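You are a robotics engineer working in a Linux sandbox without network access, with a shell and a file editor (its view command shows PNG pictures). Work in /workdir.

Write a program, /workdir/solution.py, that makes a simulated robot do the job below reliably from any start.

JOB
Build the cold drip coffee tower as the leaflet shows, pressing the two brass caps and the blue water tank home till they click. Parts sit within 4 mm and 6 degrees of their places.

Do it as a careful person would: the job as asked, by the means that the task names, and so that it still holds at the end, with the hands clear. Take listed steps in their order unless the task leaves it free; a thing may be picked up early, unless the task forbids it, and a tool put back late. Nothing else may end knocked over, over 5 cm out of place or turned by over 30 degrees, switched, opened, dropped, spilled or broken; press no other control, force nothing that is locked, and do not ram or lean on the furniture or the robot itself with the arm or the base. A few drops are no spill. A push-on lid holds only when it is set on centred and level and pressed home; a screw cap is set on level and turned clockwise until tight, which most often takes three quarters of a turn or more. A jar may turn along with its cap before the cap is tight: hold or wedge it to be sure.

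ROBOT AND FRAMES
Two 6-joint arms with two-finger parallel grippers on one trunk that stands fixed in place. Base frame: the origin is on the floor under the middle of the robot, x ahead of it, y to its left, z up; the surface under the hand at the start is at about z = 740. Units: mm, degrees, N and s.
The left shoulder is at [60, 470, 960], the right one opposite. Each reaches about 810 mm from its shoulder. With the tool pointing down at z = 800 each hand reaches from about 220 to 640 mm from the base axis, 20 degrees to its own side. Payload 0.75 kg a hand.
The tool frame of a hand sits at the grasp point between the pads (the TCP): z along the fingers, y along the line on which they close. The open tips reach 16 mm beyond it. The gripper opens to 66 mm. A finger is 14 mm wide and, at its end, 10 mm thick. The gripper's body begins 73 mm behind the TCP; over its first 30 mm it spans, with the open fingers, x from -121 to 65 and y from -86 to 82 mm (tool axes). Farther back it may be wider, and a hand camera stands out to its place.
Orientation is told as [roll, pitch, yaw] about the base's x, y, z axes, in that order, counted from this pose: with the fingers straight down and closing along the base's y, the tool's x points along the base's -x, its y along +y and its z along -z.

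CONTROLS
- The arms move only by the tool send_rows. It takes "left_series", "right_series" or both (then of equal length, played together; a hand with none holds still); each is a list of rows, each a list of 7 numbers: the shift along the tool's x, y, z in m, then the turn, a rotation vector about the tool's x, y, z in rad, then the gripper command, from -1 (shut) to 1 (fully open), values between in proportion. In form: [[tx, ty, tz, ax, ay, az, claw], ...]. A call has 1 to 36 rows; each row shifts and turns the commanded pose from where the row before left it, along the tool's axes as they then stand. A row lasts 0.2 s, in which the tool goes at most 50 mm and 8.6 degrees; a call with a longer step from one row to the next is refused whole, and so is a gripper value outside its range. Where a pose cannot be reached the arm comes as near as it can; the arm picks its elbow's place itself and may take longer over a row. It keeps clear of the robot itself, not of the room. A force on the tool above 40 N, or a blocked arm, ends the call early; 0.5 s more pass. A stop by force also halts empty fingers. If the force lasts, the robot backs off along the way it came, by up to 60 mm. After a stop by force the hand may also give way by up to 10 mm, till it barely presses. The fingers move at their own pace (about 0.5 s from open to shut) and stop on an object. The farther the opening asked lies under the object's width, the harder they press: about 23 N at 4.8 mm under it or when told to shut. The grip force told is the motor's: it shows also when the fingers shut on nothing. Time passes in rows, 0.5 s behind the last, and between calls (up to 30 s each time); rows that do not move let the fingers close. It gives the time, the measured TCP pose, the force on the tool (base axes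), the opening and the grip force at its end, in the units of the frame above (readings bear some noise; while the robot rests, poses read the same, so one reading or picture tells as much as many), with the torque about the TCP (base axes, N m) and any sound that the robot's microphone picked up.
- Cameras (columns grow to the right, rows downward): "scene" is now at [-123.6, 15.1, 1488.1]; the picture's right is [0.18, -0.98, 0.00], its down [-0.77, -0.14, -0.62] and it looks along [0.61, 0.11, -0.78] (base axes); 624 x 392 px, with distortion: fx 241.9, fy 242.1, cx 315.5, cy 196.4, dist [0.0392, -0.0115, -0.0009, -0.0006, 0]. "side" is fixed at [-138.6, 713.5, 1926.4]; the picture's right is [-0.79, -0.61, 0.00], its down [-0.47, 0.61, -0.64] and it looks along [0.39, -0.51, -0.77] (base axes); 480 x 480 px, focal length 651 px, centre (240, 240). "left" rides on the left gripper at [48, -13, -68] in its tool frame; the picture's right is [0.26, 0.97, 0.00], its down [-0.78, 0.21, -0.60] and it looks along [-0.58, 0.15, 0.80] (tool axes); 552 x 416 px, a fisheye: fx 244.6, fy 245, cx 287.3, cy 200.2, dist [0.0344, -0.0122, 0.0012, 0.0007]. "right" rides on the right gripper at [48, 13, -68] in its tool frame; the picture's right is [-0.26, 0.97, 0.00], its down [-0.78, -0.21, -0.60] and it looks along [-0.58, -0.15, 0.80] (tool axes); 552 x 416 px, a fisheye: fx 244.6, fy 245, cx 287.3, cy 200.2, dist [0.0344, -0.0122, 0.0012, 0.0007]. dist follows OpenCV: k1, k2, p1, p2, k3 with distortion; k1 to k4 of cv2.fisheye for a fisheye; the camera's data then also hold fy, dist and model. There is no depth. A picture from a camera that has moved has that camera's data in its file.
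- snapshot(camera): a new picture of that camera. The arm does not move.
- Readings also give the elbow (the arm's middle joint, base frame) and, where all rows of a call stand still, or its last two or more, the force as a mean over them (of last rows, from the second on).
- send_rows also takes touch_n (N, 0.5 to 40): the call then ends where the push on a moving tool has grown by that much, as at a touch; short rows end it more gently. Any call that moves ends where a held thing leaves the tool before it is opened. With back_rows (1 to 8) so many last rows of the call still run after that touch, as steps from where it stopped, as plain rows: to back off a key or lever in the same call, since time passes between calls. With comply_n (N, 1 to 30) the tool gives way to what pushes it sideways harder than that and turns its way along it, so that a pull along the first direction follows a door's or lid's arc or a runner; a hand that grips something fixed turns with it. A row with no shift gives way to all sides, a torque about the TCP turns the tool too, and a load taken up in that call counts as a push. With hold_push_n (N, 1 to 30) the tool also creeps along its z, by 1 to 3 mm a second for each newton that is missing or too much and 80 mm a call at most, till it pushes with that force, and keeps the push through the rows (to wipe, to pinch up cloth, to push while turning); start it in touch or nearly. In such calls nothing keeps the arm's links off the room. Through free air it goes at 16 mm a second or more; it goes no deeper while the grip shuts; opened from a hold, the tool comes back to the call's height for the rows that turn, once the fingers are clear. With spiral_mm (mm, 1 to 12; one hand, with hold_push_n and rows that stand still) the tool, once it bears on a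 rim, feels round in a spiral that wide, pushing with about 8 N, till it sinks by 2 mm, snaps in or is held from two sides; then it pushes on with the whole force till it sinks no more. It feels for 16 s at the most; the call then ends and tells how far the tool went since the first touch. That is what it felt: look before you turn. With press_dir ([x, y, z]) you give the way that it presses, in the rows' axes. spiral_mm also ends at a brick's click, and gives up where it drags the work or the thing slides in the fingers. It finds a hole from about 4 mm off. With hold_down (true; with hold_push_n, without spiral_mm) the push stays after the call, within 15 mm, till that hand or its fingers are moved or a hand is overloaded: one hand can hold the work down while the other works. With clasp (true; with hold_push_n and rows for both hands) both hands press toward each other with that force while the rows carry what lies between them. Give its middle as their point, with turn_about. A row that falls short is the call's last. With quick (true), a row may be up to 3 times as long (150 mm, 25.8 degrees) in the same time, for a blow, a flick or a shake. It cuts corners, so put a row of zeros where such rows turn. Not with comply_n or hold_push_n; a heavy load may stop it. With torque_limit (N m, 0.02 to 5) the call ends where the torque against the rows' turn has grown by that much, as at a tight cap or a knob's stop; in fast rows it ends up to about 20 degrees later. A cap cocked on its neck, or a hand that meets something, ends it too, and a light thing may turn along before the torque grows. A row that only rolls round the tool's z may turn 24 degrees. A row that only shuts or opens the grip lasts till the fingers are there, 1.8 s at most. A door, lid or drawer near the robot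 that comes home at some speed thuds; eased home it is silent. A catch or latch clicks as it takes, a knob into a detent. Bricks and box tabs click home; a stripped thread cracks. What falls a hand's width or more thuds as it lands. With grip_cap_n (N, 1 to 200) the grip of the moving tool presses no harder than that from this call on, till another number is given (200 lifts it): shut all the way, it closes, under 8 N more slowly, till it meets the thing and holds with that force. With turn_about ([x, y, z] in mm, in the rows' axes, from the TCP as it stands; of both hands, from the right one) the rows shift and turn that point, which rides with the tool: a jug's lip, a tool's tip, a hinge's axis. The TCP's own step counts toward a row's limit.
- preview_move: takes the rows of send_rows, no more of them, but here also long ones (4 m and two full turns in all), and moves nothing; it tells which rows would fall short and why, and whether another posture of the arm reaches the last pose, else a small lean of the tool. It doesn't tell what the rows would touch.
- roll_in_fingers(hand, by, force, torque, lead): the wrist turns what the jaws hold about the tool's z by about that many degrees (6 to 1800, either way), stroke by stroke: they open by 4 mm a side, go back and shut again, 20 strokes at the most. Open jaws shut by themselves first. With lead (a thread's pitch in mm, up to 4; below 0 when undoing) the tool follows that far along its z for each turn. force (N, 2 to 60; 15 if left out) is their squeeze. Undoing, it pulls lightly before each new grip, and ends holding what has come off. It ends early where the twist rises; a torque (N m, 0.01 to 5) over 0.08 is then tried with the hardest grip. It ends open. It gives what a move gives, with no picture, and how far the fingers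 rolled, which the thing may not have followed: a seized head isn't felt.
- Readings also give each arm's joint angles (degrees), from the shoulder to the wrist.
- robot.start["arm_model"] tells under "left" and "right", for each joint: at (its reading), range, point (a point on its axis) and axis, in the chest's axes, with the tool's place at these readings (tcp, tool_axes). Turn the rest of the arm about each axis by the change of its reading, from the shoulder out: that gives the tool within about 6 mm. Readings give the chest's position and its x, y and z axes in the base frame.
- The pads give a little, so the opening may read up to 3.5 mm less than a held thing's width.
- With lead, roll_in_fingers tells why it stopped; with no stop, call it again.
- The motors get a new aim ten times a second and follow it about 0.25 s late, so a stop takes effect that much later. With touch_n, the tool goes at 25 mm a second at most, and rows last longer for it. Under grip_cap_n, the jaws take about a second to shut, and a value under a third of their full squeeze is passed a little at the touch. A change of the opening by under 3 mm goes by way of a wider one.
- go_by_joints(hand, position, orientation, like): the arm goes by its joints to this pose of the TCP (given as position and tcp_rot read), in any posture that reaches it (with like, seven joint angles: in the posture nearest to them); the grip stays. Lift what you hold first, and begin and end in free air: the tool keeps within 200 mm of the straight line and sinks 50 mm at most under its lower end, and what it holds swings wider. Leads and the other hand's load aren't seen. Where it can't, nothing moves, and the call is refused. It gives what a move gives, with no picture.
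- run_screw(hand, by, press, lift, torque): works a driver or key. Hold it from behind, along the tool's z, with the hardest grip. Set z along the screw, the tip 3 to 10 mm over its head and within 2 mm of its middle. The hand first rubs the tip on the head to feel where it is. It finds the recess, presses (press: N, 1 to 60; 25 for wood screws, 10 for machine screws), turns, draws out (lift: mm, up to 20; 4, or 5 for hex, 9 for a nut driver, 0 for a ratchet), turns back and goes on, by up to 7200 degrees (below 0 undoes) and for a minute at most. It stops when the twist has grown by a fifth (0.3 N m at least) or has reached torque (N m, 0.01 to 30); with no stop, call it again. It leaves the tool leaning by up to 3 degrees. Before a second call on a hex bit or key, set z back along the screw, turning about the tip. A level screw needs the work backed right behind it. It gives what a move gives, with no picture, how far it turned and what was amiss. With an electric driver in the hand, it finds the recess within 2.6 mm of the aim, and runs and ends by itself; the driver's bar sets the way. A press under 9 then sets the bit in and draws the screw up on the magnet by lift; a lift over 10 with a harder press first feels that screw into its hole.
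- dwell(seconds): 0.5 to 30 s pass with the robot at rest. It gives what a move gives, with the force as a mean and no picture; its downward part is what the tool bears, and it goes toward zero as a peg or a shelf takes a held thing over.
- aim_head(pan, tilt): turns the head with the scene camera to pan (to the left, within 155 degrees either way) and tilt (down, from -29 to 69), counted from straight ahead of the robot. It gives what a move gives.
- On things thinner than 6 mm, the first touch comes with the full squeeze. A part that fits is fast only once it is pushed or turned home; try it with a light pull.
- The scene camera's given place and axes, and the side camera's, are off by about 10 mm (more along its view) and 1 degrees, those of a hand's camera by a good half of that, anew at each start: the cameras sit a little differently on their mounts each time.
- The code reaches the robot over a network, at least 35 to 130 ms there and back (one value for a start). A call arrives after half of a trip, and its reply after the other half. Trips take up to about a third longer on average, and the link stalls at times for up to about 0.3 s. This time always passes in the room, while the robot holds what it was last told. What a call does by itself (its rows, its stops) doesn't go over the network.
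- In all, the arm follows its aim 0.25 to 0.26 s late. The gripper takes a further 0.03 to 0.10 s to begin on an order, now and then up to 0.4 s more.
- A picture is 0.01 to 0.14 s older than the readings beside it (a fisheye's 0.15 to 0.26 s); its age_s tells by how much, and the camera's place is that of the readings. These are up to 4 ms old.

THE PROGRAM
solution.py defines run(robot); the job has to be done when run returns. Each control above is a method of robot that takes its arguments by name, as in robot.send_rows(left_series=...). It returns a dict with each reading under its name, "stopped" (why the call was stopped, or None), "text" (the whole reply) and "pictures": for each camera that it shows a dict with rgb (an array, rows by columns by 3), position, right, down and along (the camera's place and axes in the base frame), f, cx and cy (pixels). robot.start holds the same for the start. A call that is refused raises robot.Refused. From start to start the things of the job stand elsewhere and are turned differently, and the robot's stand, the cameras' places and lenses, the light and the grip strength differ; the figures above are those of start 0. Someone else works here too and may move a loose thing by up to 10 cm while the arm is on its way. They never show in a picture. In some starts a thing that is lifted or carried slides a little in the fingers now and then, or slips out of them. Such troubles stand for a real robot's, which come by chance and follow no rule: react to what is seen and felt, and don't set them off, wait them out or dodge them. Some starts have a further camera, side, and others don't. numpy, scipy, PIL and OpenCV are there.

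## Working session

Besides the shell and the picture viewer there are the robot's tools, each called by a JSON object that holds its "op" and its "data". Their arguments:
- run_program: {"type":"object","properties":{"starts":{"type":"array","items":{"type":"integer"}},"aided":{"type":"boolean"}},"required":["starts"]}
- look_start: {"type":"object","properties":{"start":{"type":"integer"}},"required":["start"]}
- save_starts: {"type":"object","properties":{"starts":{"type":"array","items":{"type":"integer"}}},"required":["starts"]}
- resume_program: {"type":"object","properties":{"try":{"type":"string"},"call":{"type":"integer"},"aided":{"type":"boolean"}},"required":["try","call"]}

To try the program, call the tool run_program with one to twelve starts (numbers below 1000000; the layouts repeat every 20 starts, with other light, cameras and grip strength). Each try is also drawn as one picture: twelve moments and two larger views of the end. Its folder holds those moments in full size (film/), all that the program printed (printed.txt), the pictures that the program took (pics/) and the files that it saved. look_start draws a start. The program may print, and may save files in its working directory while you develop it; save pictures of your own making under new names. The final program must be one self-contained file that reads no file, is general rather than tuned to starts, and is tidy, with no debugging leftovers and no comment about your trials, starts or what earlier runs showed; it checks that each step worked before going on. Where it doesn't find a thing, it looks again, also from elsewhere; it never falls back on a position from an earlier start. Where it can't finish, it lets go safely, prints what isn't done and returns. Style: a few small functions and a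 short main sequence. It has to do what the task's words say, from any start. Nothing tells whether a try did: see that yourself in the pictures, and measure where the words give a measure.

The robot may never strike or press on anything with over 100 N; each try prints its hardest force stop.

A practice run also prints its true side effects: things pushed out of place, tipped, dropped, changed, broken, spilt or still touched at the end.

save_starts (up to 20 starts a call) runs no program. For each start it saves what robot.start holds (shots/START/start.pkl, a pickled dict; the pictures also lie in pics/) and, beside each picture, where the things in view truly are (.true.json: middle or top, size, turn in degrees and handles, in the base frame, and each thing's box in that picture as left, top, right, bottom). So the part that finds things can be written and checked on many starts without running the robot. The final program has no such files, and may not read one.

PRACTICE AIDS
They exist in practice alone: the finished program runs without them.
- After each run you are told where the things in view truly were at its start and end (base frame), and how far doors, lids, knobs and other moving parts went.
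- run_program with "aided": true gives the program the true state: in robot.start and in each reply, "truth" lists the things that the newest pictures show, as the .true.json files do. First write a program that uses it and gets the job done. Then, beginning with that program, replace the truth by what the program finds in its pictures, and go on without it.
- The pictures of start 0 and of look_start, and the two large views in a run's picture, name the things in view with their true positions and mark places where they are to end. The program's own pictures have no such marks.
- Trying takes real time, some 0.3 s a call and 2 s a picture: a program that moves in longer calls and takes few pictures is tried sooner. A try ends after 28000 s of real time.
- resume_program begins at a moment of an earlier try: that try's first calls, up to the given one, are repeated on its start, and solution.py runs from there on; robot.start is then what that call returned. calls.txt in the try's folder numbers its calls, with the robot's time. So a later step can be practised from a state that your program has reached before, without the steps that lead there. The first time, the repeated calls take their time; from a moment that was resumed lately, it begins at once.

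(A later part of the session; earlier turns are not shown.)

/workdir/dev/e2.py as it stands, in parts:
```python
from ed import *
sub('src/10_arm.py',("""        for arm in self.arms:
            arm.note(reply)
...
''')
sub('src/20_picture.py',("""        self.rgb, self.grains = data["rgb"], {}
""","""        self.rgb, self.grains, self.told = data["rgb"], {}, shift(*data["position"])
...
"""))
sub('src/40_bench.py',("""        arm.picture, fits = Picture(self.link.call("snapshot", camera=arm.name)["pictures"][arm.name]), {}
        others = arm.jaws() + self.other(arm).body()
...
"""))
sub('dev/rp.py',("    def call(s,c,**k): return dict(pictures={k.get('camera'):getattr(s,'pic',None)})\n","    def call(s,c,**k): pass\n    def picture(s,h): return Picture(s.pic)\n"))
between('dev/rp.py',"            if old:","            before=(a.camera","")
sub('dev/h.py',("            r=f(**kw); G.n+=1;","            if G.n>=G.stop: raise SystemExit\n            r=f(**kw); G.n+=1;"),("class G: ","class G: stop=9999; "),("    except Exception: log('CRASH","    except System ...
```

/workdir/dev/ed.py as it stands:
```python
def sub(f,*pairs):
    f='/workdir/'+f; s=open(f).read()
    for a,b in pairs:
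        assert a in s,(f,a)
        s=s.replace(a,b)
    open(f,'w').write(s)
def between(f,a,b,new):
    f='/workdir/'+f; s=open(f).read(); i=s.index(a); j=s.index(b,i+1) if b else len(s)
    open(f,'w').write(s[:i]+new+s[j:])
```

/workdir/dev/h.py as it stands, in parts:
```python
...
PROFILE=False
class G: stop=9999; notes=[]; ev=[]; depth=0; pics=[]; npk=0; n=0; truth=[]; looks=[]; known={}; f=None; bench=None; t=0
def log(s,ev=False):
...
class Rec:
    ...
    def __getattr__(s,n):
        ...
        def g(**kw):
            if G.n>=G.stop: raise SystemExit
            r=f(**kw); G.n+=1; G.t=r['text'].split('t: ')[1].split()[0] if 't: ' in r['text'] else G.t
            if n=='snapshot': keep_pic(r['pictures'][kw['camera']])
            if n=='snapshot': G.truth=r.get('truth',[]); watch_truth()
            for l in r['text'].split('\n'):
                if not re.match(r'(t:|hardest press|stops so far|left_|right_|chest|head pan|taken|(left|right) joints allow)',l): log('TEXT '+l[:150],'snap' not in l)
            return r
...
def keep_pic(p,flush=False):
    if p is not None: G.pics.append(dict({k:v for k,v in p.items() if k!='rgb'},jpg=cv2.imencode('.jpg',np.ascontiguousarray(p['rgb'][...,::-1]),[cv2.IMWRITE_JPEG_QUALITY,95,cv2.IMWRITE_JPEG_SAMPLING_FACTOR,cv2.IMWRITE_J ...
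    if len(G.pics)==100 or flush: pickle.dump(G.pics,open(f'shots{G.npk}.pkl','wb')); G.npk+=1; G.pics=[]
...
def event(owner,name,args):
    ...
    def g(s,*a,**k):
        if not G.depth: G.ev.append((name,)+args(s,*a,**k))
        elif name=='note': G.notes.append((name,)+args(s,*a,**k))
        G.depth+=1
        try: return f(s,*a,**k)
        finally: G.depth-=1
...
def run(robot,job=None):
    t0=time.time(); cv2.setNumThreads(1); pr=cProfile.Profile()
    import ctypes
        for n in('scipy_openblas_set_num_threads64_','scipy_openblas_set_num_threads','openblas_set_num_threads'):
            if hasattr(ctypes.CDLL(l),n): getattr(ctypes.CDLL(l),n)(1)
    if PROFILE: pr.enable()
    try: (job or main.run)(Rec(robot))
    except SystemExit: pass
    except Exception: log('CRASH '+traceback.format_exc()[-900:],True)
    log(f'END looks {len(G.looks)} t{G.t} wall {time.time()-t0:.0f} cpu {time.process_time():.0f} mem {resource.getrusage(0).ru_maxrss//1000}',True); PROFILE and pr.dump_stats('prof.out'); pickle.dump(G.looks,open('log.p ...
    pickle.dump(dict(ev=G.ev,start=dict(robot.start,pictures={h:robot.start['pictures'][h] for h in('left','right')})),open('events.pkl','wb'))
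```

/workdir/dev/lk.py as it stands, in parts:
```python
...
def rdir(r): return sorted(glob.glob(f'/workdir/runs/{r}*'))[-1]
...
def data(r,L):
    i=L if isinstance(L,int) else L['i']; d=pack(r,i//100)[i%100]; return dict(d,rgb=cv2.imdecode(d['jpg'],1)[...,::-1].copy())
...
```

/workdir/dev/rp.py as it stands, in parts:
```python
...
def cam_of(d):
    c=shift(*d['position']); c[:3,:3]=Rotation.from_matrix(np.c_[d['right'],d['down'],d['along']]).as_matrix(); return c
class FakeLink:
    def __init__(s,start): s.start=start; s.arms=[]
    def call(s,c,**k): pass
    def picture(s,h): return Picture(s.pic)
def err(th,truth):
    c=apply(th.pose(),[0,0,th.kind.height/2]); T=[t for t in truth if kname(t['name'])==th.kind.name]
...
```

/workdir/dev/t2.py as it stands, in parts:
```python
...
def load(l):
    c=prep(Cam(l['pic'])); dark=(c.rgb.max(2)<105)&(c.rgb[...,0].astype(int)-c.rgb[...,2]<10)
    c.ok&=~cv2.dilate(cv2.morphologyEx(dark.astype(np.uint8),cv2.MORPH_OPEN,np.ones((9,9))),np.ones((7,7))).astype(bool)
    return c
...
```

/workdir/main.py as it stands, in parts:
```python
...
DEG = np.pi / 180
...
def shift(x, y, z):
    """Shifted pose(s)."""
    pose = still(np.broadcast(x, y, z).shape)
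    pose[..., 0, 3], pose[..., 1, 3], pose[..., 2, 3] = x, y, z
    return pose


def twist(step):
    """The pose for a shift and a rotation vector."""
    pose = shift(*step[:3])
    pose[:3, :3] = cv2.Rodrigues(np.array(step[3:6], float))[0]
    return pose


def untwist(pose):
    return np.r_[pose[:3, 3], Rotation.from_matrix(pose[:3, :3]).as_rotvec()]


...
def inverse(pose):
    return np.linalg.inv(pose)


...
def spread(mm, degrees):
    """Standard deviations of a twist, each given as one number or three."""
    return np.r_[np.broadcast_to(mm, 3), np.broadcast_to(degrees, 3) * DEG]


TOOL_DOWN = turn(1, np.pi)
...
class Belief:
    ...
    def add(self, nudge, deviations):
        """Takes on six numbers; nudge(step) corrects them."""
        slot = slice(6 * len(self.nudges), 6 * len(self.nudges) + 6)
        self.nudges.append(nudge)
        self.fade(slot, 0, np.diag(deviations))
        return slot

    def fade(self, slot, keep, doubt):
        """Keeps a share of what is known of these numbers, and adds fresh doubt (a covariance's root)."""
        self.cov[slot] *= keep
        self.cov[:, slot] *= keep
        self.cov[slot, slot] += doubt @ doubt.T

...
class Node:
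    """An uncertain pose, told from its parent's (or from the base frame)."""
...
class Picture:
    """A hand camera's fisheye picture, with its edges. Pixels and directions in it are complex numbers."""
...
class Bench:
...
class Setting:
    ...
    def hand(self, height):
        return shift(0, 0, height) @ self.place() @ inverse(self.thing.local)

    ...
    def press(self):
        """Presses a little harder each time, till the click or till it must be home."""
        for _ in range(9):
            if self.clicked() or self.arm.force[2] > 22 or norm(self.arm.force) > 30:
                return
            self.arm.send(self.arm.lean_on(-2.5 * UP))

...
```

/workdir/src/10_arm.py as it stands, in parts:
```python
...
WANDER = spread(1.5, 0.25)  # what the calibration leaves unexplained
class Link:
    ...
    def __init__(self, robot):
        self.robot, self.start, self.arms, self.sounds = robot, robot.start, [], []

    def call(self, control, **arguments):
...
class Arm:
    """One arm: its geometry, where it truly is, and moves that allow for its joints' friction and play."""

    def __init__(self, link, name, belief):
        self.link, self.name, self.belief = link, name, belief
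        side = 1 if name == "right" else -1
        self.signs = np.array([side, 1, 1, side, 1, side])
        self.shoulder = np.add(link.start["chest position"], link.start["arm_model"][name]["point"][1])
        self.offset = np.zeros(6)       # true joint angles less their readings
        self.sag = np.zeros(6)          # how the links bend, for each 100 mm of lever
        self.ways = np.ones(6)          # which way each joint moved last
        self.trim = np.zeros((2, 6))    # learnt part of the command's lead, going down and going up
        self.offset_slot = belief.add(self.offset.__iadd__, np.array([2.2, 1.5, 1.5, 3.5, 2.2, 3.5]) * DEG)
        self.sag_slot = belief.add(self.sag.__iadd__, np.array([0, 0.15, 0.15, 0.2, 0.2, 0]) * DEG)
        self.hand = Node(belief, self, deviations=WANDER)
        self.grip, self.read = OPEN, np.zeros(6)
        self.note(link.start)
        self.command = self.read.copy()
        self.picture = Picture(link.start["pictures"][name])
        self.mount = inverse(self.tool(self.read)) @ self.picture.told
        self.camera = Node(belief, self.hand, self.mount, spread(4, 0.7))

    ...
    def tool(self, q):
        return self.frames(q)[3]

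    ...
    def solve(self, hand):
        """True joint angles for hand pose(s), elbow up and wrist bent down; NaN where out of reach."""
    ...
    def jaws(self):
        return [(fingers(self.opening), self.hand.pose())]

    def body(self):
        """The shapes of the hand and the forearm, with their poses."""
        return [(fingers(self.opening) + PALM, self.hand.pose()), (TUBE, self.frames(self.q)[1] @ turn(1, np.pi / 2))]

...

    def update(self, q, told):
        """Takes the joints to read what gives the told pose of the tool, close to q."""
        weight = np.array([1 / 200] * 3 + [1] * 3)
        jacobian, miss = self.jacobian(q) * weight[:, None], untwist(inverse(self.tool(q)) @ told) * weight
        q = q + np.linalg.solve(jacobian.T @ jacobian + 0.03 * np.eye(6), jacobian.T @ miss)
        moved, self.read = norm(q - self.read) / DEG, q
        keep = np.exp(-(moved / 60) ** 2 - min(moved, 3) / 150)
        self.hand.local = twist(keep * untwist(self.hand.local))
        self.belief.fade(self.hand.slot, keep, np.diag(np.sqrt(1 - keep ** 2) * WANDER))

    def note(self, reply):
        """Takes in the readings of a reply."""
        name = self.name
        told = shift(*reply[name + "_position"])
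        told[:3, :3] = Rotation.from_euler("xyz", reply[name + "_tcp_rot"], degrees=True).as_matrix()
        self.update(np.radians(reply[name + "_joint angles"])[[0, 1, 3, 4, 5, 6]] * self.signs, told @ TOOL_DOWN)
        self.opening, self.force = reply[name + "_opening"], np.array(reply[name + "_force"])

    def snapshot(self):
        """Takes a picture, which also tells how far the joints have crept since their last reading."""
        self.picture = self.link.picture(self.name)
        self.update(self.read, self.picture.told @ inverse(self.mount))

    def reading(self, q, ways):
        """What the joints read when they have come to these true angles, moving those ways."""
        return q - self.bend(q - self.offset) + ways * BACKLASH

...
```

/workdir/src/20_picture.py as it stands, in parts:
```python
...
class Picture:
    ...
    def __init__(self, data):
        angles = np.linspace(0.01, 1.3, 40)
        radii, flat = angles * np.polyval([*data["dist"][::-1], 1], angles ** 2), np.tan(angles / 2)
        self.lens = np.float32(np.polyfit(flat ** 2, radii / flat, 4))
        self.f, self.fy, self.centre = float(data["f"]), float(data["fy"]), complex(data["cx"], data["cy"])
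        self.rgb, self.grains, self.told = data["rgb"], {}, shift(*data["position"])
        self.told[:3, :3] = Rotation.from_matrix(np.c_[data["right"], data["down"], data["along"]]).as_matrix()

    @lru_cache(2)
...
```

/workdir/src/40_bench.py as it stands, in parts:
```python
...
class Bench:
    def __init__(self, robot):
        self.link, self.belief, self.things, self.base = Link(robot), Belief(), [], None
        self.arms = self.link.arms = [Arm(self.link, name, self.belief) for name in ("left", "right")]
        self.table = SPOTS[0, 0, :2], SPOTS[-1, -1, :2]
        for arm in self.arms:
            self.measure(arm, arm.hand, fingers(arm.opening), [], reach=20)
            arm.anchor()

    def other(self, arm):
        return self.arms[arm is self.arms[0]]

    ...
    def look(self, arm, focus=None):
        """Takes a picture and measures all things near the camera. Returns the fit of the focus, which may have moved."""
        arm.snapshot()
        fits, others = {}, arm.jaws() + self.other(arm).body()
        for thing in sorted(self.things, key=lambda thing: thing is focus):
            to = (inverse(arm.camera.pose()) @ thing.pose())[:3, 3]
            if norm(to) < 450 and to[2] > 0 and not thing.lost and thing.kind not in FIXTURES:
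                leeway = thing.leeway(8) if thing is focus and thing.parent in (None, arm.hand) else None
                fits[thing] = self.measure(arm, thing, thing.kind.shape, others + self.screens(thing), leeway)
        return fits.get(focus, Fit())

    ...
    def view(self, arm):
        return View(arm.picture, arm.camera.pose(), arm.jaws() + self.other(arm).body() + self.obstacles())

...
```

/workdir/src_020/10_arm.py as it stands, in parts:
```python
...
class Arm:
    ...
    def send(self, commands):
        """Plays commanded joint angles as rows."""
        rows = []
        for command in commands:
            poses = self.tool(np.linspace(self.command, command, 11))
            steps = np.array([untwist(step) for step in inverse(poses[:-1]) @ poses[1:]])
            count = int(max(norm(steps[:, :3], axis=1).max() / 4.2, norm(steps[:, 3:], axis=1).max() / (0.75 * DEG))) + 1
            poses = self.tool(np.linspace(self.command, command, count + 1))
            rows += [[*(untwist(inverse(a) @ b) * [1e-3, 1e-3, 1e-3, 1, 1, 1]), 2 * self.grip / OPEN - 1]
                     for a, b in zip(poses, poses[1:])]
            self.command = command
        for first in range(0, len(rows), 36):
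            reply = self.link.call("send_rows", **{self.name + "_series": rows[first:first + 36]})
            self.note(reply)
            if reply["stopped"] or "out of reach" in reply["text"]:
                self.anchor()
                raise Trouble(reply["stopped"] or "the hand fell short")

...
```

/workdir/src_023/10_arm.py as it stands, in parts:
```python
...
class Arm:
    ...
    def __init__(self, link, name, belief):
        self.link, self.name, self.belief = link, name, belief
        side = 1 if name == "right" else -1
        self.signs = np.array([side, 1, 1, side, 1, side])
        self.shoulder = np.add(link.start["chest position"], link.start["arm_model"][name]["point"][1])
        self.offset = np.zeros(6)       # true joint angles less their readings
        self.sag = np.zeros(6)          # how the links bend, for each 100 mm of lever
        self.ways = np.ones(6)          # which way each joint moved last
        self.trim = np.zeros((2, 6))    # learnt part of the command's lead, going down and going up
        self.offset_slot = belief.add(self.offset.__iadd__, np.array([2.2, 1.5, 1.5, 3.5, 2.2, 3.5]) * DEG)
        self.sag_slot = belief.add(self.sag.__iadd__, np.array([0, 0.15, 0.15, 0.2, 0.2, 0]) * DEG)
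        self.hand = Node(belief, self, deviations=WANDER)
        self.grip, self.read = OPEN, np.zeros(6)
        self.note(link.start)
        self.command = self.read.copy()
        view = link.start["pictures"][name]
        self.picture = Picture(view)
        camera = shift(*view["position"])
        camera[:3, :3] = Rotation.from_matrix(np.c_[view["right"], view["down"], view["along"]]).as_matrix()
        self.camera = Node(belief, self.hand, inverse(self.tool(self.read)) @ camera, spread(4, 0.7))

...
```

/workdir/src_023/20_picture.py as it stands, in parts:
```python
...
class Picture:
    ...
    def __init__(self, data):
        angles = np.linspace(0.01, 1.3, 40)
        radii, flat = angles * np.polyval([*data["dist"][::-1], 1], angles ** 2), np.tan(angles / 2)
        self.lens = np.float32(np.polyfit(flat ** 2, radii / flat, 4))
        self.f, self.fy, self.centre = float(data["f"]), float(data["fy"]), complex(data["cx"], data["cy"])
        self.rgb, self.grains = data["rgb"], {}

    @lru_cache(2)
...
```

```bash
cd /workdir/dev; export OPENBLAS_NUM_THREADS=1; cat > q10.py <<'E'
from rp import *
np.set_printoptions(precision=2)
r=sys.argv[1]; E=pickle.load(open(rdir(r)+'/events.pkl','rb')); main.Link=lambda robot:FakeLink(E['start']); b=Bench(None); A={a.name:a for a in b.arms}; last={}
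def told(x,h):
    P=shift(*x[h+'_position']); P[:3,:3]=Rotation.from_euler('xyz',x[h+'_tcp_rot'],degrees=True).as_matrix(); return P@TOOL_DOWN
def q(x,h): return np.radians(x[h+'_joint angles'])[[0,1,3,4,5,6]]*A[h].signs
for h in A: print(h,A[h].mount[:3,3],(inverse(told(E['start'],h))@cam_of(E['start']['pictures'][h]))[:3,3])
for e in E['ev']:
    if e[0]=='note': last[e[1]]=e[2]
    if e[0]=='look' and e[3]>=int(sys.argv[2]):
        h=e[1]; c=cam_of(data(r,e[3])); T=told(last[h],h); u=untwist(inverse(T)@c@inverse(A[h].mount)); v=untwist(inverse(T)@A[h].tool(q(last[h],h)))
        print(e[3],h[0],'cam-tcp',T[:3,:3]@u[:3],u[3:]/DEG,'fk-tcp',T[:3,:3]@v[:3],v[3:]/DEG)
E
python3 q10.py 025 18
```

```text
left [ 46.18 -12.19 -67.61] [ 46.17 -12.19 -67.61]
right [ 46.91  12.96 -67.94] [ 46.89  12.97 -67.96]
18 l cam-tcp [ 1.06  2.02 -0.9 ] [0.03 0.12 0.05] fk-tcp [ 0.45  0.27 -0.5 ] [-0.04  0.04  0.08]
19 l cam-tcp [ 1.34  2.13 -0.88] [0.05 0.1  0.01] fk-tcp [ 0.45 -0.34 -0.13] [-0.11 -0.    0.03]
20 l cam-tcp [ 1.32  2.3  -0.64] [0.16 0.14 0.04] fk-tcp [ 0.31  0.04 -0.47] [0.11 0.07 0.04]
21 l cam-tcp [ 1.21  2.01 -0.7 ] [0.07 0.1  0.05] fk-tcp [ 0.24 -0.13 -0.61] [ 0.   -0.    0.07]
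22 l cam-tcp [ 0.83  2.07 -0.89] [0.11 0.1  0.01] fk-tcp [ 0.32  0.19 -0.26] [-0.06  0.    0.  ]
23 l cam-tcp [ 1.36  2.07 -1.17] [0.12 0.13 0.06] fk-tcp [ 0.51  0.23 -0.65] [-0.02  0.06  0.09]
24 l cam-tcp [ 1.3   1.87 -0.64] [0.14 0.14 0.01] fk-tcp [ 0.31 -0.23 -0.42] [0.06 0.06 0.1 ]
25 l cam-tcp [-0.47  1.48 -1.02] [0.   0.09 0.08] fk-tcp [-0.56 -0.28 -0.6 ] [-0.02  0.08  0.11]
26 r cam-tcp [ 1.27 -0.02 -0.8 ] [ 0.16 -0.07  0.06] fk-tcp [ 0.88 -0.27 -0.5 ] [ 0.06  0.04 -0.05]
27 l cam-tcp [-0.36  1.55 -1.15] [-0.01  0.05  0.09] fk-tcp [-0.23 -0.11 -1.09] [ 0.01  0.06 -0.  ]
28 r cam-tcp [ 1.02 -0.01 -0.3 ] [ 0.2  -0.06  0.02] fk-tcp [ 0.02  0.41 -0.65] [ 0.03  0.01 -0.05]
29 l cam-tcp [-0.19  1.52 -0.79] [0.04 0.08 0.05] fk-tcp [ 0.08 -0.41  0.46] [ 0.03 -0.08  0.01]
30 r cam-tcp [ 1.01  0.   -0.35] [ 0.12  0.01 -0.02] fk-tcp [ 0.22  0.36 -0.15] [-0.02  0.04 -0.1 ]
31 l cam-tcp [-0.05  1.08 -1.26] [0.09 0.11 0.12] fk-tcp [ 0.16 -0.42 -0.15] [0.05 0.03 0.04]
32 r cam-tcp [ 1.11  0.01 -0.13] [0.21 0.   0.03] fk-tcp [0.22 0.16 0.05] [ 0.06  0.04 -0.03]
33 l cam-tcp [-0.14  1.35 -0.88] [-0.01  0.08  0.09] fk-tcp [0.73 0.09 0.16] [-0.1  -0.05  0.08]
34 r cam-tcp [ 0.92  0.21 -0.2 ] [ 0.12 -0.01  0.02] fk-tcp [ 0.68 -0.02 -0.37] [ 0.06  0.06 -0.03]
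35 l cam-tcp [-0.42  1.38 -1.09] [-0.    0.05  0.06] fk-tcp [ 0.11  0.18 -1.12] [-0.06  0.02 -0.03]
36 r cam-tcp [ 0.91  0.21 -0.2 ] [ 0.13 -0.01  0.01] fk-tcp [ 0.68 -0.12 -0.27] [ 0.06  0.06 -0.03]
37 l cam-tcp [-0.2   1.43 -1.12] [ 0.01 -0.03  0.12] fk-tcp [-0.3  -0.29 -0.58] [0.01 0.01 0.05]
38 r cam-tcp [ 0.91  0.21 -0.21] [ 0.13 -0.01  0.  ] fk-tcp [-0.02  0.57 -0.17] [-0.02  0.06 -0.1 ]
39 l cam-tcp [-0.22  1.61 -0.87] [0.01 0.08 0.09] fk-tcp [ 0.28  0.26 -0.21] [-0.06  0.03  0.02]
40 r cam-tcp [ 1.01  0.11 -0.33] [ 0.13  0.01 -0.  ] fk-tcp [-0.08  0.19 -0.94] [-0.07  0.13 -0.05]
41 l cam-tcp [-0.74  1.31 -0.46] [0.03 0.08 0.06] fk-tcp [ 0.08 -0.02 -0.32] [-0.01  0.03  0.03]
42 l cam-tcp [-0.39  1.51 -1.7 ] [0.1  0.07 0.09] fk-tcp [ 0.49 -0.46  0.08] [-0.12 -0.08  0.12]
43 l cam-tcp [-0.45  1.36 -0.36] [0.03 0.08 0.09] fk-tcp [ 0.4   0.34 -0.52] [-0.01  0.03 -0.  ]
44 l cam-tcp [-0.55  1.67 -0.18] [0.   0.05 0.1 ] fk-tcp [ 0.05  0.14 -0.65] [0.01 0.04 0.09]
45 l cam-tcp [-0.34  1.37 -0.6 ] [-0.02  0.09  0.08] fk-tcp [ 0.03 -0.36 -0.61] [ 0.   -0.01  0.04]
46 r cam-tcp [ 0.75 -0.1  -0.33] [ 0.1  -0.1   0.04] fk-tcp [ 0.18  0.33 -0.37] [-0.05 -0.01 -0.02]
```

```bash
cd /workdir/dev; export OPENBLAS_NUM_THREADS=1; cat > e3.py <<'E'
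from ed import *
sub('src/10_arm.py',("""        self.robot, self.start, self.arms, self.sounds = robot, robot.start, [], []
""","""        self.robot, self.model, self.arms, self.sounds = robot, robot.start["arm_model"], [], []
"""),
("def __init__(self, link, name, belief):","def __init__(self, link, name, belief, reply):"),
("""np.add(link.start["chest position"], link.start["arm_model"][name]["point"][1])""","""np.add(reply["chest position"], link.model[name]["point"][1])"""),
("self.note(link.start)","self.note(reply)"),
("""Picture(link.start["pictures"][name])""","link.picture(name)"))
sub('src/40_bench.py',("""        self.arms = self.link.arms = [Arm(self.link, name, self.belief) for name in ("left", "right")]
""","""        at_rest = self.link.call("dwell", seconds=4)
        self.arms = self.link.arms = [Arm(self.link, name, self.belief, at_rest) for name in ("left", "right")]
"""))
between('dev/rp.py',"class FakeLink","def err",'''class FakeLink:
    def __init__(s,start): s.start=start; s.arms=[]; s.model=start['arm_model']; s.pic=None
    def call(s,c,**k): return s.start
    def picture(s,h): return Picture(s.pic or s.start['pictures'][h])
''')
sub('dev/h.py',("            if n=='snapshot': keep_pic(r['pictures'][kw['camera']])\n","""            if n=='dwell' and G.n==1: G.start=dict(r,arm_model=s.start['arm_model'],pictures={})
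            if n=='snapshot' and G.start and len(G.start['pictures'])<2: G.start['pictures'].update(r['pictures'])
            elif n=='snapshot': keep_pic(r['pictures'][kw['camera']])
"""),("class G: ","class G: start=None; "),("start=dict(robot.start,pictures={h:robot.start['pictures'][h] for h in('left','right')}))","start=G.start)"))
sub('dev/h.py',("G.ev.append((name,)+args(s,*a,**k))","G.ev.append((name,)+args(s,*a,**k))"))
E
python3 e3.py && cd .. && python3 build.py; cat > solution.py <<'E'
import sys; sys.path[:0]=['/workdir/dev','/workdir']
from h import run,G
G.stop=66
E
```

```text
(no output)
```

{"op": "run_program", "data": {"starts": [242], "aided": true}}

```text
start 242: the program ran to its end; ended at 126 s after 66 calls; force stops 0; side effects: tower carafe is still touched; tower carafe does not stay where it was left; picture: runs/026_start242/film.png
truly, at the start (base frame, mm): coffee tower base middle [536.0, -26.0, 759.0], turned 87.0 degrees; dark tower post middle [664.0, 318.0, 811.0], turned -90.0 degrees; pale tower post middle [663.0, 202.0, 802.0], turned -90.0 degrees; dark tower post middle [663.0, 260.0, 811.0], turned -90.0 degrees; pale tower post middle [662.0, 144.0, 802.0], turned -90.0 degrees; dark tower shelf middle [480.0, -346.0, 758.0], turned -87.0 degrees; pale tower shelf middle [570.0, -341.0, 758.0], turned -87.0 degrees; small glass beaker middle [429.0, 243.0, 775.0], turned -88.0 degrees; amber coffee funnel middle [509.0, 401.0, 770.0], turned 64.0 degrees; steel filter disc middle [413.0, 78.0, 754.0], turned 26.0 degrees; white drip dish middle [407.0, -49.0, 748.0], turned -135.0 degrees; brass drip nozzle middle [304.0, -147.0, 757.0], turned -41.0 degrees; wooden tank lid middle [325.0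, 264.0, 753.0], turned -134.0 degrees; brass post cap middle [421.0, -189.0, 750.0], turned -24.0 degrees; brass post cap middle [325.0, -378.0, 750.0], turned 104.0 degrees; blue water tank middle [287.0, -66.0, 776.0], turned -26.0 degrees
truly, at the end (base frame, mm): coffee tower base middle [536.0, -26.0, 759.0], turned 87.0 degrees; dark tower post middle [664.0, 318.0, 811.0], turned -90.0 degrees; pale tower post middle [663.0, 202.0, 802.0], turned -90.0 degrees; dark tower post middle [663.0, 260.0, 811.0], turned -90.0 degrees; pale tower post middle [662.0, 144.0, 802.0], turned -90.0 degrees; dark tower shelf middle [480.0, -346.0, 758.0], turned -87.0 degrees; pale tower shelf middle [570.0, -341.0, 758.0], turned -87.0 degrees; small glass beaker middle [535.0, -25.0, 806.0], turned -25.0 degrees; amber coffee funnel middle [509.0, 401.0, 770.0], turned 64.0 degrees; steel filter disc middle [413.0, 78.0, 754.0], turned 26.0 degrees; white drip dish middle [407.0, -49.0, 748.0], turned -135.0 degrees; brass drip nozzle middle [304.0, -147.0, 757.0], turned -41.0 degrees; wooden tank lid middle [325.0, 264.0, 753.0], turned -134.0 degrees; brass post cap middle [421.0, -189.0, 750.0], turned -24.0 degrees; brass post cap middle [325.0, -378.0, 750.0], turned 104.0 degrees; blue water tank middle [287.0, -66.0, 776.0], turned -26.0 degrees
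```

```bash
cd /workdir; tail -12 runs/026_start242/detail.txt | cut -c1-180; cd dev; python3 q10.py 026 18
```

```text
c43 == beaker t67.3 cpu16
c43 take beaker left cost 1.1 at [435.2 238.6 740.] lean 0 hand tilt 35/35
c47 L18 come_over l j2.7/0.7 beaker 0.62/658 d1.8/0.0 e[5. -3. 0.1] lean 0.0/0 foot 0 rel [21.9 -1.4 34.3] [0.2 -0.5 0.]
c49 L19 come_over l j2.4/0.1 beaker 0.62/645 d0.2/0.0 e[4.9 -3.2 0.1] lean 0.0/0 foot 0 rel [22.9 0.2 37.8] [-0.3 -0.2 -0.2]
c51 L20 come_over l j2.3/0.2 beaker 0.61/628 d0.2/0.0 e[4.9 -3. 0.1] lean 0.0/0 foot 0 rel [23.4 -0.1 37.6] [-0.2 -0.3 0.1]
c53 L21 come_over l j2.3/0.1 beaker 0.61/625 d0.3/0.0 e[4.8 -3.3 0.1] lean 0.0/0 foot 0 rel [23.3 -0.2 37.8] [-0.2 -0.2 -0.1]
c55 L22 come_over l j2.2/0.1 beaker 0.62/620 d0.4/0.0 e[4.6 -2.9 0.1] lean 0.0/0 foot 0 rel [24.4 0.1 37.8] [-0.1 -0. -0.]
c57 L23 take l j1.0/0.2 beaker 0.50/915 d0.3/0.0 e[4.4 -2.8 0.3] lean 0.0/0 foot 0 rel [-0.6 0.3 0.4] [-0.1 -0.1 0.1]
c60 L24 take l j1.9/0.2 beaker 0.59/925 d3.2/0.3 e[3.5 -2.1 0.] lean 0.2/0 foot 47 rel [-0.6 0.1 -2.5] [0.1 0. 0.3] op 54.1 F[-1. 1. -6.]
c63 L25 run l j3.6/0.2 beaker 0.58/847 d3.9/0.2 e[1.6 -2. 0.5] lean 0.3/0 foot 50 off [-7.6 -4.4 31.5] mis 8.8 op 54.1 F[-4. 5. 1.]
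c64 L26 run r j2.8/0.5 beaker 0.26/284 d0.8/0.1 e[1.7 -2.8 1.4] lean 0.3/0 foot 50 off [-7.7 -4.4 31.4] mis 8.8
* c66 END looks 27 t125.7 wall 87 cpu 17 mem 349
left [ 46.28 -12.18 -67.63] [ 46.27 -12.17 -67.63]
right [ 46.82  13.05 -67.94] [ 46.79  13.07 -67.96]
18 l cam-tcp [ 0.78  2.47 -0.87] [0.1  0.17 0.01] fk-tcp [ 0.03 -0.07 -0.26] [0.02 0.04 0.09]
19 l cam-tcp [ 1.1   2.02 -0.8 ] [0.11 0.15 0.03] fk-tcp [ 0.8   0.04 -0.16] [ 0.01 -0.03  0.06]
20 l cam-tcp [ 1.01  1.99 -1.02] [0.11 0.11 0.05] fk-tcp [-0.01 -0.26 -0.53] [ 0.08 -0.03  0.02]
21 l cam-tcp [ 0.97  1.66 -1.08] [0.07 0.14 0.02] fk-tcp [ 0.17 -0.19 -0.5 ] [0.02 0.03 0.03]
22 l cam-tcp [ 0.95  1.91 -1.2 ] [ 0.02  0.11 -0.05] fk-tcp [ 0.18  0.15 -0.84] [ 0.03 -0.   -0.01]
23 l cam-tcp [ 1.1   1.96 -0.77] [0.01 0.18 0.04] fk-tcp [ 0.56  0.05 -0.55] [-0.05  0.06  0.07]
24 l cam-tcp [ 1.07  2.13 -0.75] [0.09 0.2  0.01] fk-tcp [ 0.33  0.05 -0.12] [0.03 0.03 0.05]
25 l cam-tcp [-0.38  1.25 -0.85] [0.04 0.15 0.07] fk-tcp [ 0.39  0.32 -0.59] [0.   0.08 0.05]
26 r cam-tcp [ 1.5   0.12 -0.61] [ 0.22 -0.12  0.04] fk-tcp [ 0.32 -0.12 -0.27] [ 0.07  0.02 -0.08]
```

```bash
cd /workdir/dev; export OPENBLAS_NUM_THREADS=1; cat > e4.py <<'E'
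from ed import *
sub('src/10_arm.py',("""        self.robot, self.model, self.arms, self.sounds = robot, robot.start["arm_model"], [], []
""","""        self.robot, self.start, self.arms, self.sounds = robot, robot.start, [], []
"""),
("def __init__(self, link, name, belief, reply):","def __init__(self, link, name, belief):"),
("""np.add(reply["chest position"], link.model[name]["point"][1])""","""np.add(link.start["chest position"], link.start["arm_model"][name]["point"][1])"""),
("        self.note(reply)\n","        self.note(link.start)\n"),
("""        self.picture = link.picture(name)
        self.mount = inverse(self.tool(self.read)) @ self.picture.told
        self.camera = Node(belief, self.hand, self.mount, spread(4, 0.7))
""","""        view = link.start["pictures"][name]
        self.picture, camera = Picture(view), shift(*view["position"])
        camera[:3, :3] = Rotation.from_matrix(np.c_[view["right"], view["down"], view["along"]]).as_matrix()
        self.camera = Node(belief, self.hand, inverse(self.tool(self.read)) @ camera, spread(4, 0.7))
"""))
between('src/10_arm.py','    def update','    def reading','''    def note(self, reply):
        """Takes in the readings of a reply."""
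        name = self.name
        q = np.radians(reply[name + "_joint angles"])[[0, 1, 3, 4, 5, 6]] * self.signs
        told = shift(*reply[name + "_position"])
        told[:3, :3] = Rotation.from_euler("xyz", reply[name + "_tcp_rot"], degrees=True).as_matrix()
        weight = np.array([1 / 200] * 3 + [1] * 3)
        jacobian, miss = self.jacobian(q) * weight[:, None], untwist(inverse(self.tool(q)) @ told @ TOOL_DOWN) * weight
        q = q + np.linalg.solve(jacobian.T @ jacobian + np.eye(6), jacobian.T @ miss)
        moved = norm(q - self.read) / DEG
        keep = np.exp(-(moved / 60) ** 2 - min(moved, 3) / 150)
        self.hand.local = twist(keep * untwist(self.hand.local))
        self.belief.fade(self.hand.slot, keep, np.diag(np.sqrt(1 - keep ** 2) * WANDER))
        self.read, self.opening, self.force = q, reply[name + "_opening"], np.array(reply[name + "_force"])

''')
sub('src/20_picture.py',("""        self.rgb, self.grains, self.told = data["rgb"], {}, shift(*data["position"])
        self.told[:3, :3] = Rotation.from_matrix(np.c_[data["right"], data["down"], data["along"]]).as_matrix()
""","""        self.rgb, self.grains = data["rgb"], {}
"""))
sub('src/40_bench.py',("""        at_rest = self.link.call("dwell", seconds=4)
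""",""),(", self.belief, at_rest)",", self.belief)"),("""        arm.snapshot()
        fits, others = {}, arm.jaws() + self.other(arm).body()
""","""        arm.picture, fits, others = self.link.picture(arm.name), {}, arm.jaws() + self.other(arm).body()
"""))
between('dev/h.py',"            if n=='dwell'","            if n=='snapshot': G.truth","            if n=='snapshot': keep_pic(r['pictures'][kw['camera']])\n")
sub('dev/h.py',("start=G.start)","start=dict(robot.start,pictures={h:robot.start['pictures'].get(h) for h in('left','right')}))"))
E
python3 e4.py && cd .. && python3 build.py
cat > solution.py <<'E'
import sys; sys.path[:0]=['/workdir/dev','/workdir']
from h import run,G
G.stop=50
E
```

```text
(no output)
```

{"op": "run_program", "data": {"starts": [242], "aided": true}}

```text
start 242: the program ran to its end; ended at 96 s after 50 calls; force stops 0; side effects: tower carafe is still touched; picture: runs/027_start242/film.png
truly, at the start (base frame, mm): coffee tower base middle [536.0, -26.0, 759.0], turned 87.0 degrees; dark tower post middle [664.0, 318.0, 811.0], turned -90.0 degrees; pale tower post middle [663.0, 202.0, 802.0], turned -90.0 degrees; dark tower post middle [663.0, 260.0, 811.0], turned -90.0 degrees; pale tower post middle [662.0, 144.0, 802.0], turned -90.0 degrees; dark tower shelf middle [480.0, -346.0, 758.0], turned -87.0 degrees; pale tower shelf middle [570.0, -341.0, 758.0], turned -87.0 degrees; small glass beaker middle [429.0, 243.0, 775.0], turned -88.0 degrees; amber coffee funnel middle [509.0, 401.0, 770.0], turned 64.0 degrees; steel filter disc middle [413.0, 78.0, 754.0], turned 26.0 degrees; white drip dish middle [407.0, -49.0, 748.0], turned -135.0 degrees; brass drip nozzle middle [304.0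, -147.0, 757.0], turned -41.0 degrees; wooden tank lid middle [325.0, 264.0, 753.0], turned -134.0 degrees; brass post cap middle [421.0, -189.0, 750.0], turned -24.0 degrees; brass post cap middle [325.0, -378.0, 750.0], turned 104.0 degrees; blue water tank middle [287.0, -66.0, 776.0], turned -26.0 degrees
truly, at the end (base frame, mm): coffee tower base middle [536.0, -26.0, 759.0], turned 87.0 degrees; dark tower post middle [664.0, 318.0, 811.0], turned -90.0 degrees; pale tower post middle [663.0, 202.0, 802.0], turned -90.0 degrees; dark tower post middle [663.0, 260.0, 811.0], turned -90.0 degrees; pale tower post middle [662.0, 144.0, 802.0], turned -90.0 degrees; dark tower shelf middle [480.0, -346.0, 758.0], turned -87.0 degrees; pale tower shelf middle [570.0, -341.0, 758.0], turned -87.0 degrees; small glass beaker middle [430.0, 245.0, 824.0], turned -89.0 degrees; amber coffee funnel middle [509.0, 401.0, 770.0], turned 64.0 degrees; steel filter disc middle [413.0, 78.0, 754.0], turned 26.0 degrees; white drip dish middle [407.0, -49.0, 748.0], turned -135.0 degrees; brass drip nozzle middle [304.0, -147.0, 757.0], turned -41.0 degrees; wooden tank lid middle [325.0, 264.0, 753.0], turned -134.0 degrees; brass post cap middle [421.0, -189.0, 750.0], turned -24.0 degrees; brass post cap middle [325.0, -378.0, 750.0], turned 104.0 degrees; blue water tank middle [287.0, -66.0, 776.0], turned -26.0 degrees
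```

```bash
cd /workdir; tail -8 runs/027_start242/detail.txt | cut -c1-180; sed -i '$d' solution.py; cat solution.py
```

```text
c40 find filter 0.57 [415.5 78.3 754.] tilt 0 views 16
c40 find beaker 0.39 [433.6 241.1 775.] tilt 0 views 16
c40 == beaker t63.1 cpu15
c40 take beaker left cost 1.1 at [433.6 241.1 740.] lean 0 hand tilt 35/35
c44 L18 come_over l j4.0/0.7 beaker 0.59/667 d1.1/0.0 e[3.6 -2.5 0.1] lean 0.0/0 foot 0 rel [20.2 -1.4 35.5] [-0.2 -0.5 -0.3]
c46 L19 come_over l j0.1/0.0 beaker 0.62/608 d0.1/0.0 e[3.6 -2.3 0.1] lean 0.0/0 foot 0 rel [26.1 -0.6 36.8] [-0. -0.2 -0.]
c48 L20 take l j1.2/0.4 beaker 0.50/906 d1.0/0.0 e[3. -1.6 0.2] lean 0.0/0 foot 0 rel [-0.6 1.1 0.4] [0.1 0. 0.4]
* c50 END looks 21 t95.6 wall 62 cpu 16 mem 354
import sys; sys.path[:0]=['/workdir/dev','/workdir']
from h import run,G
```

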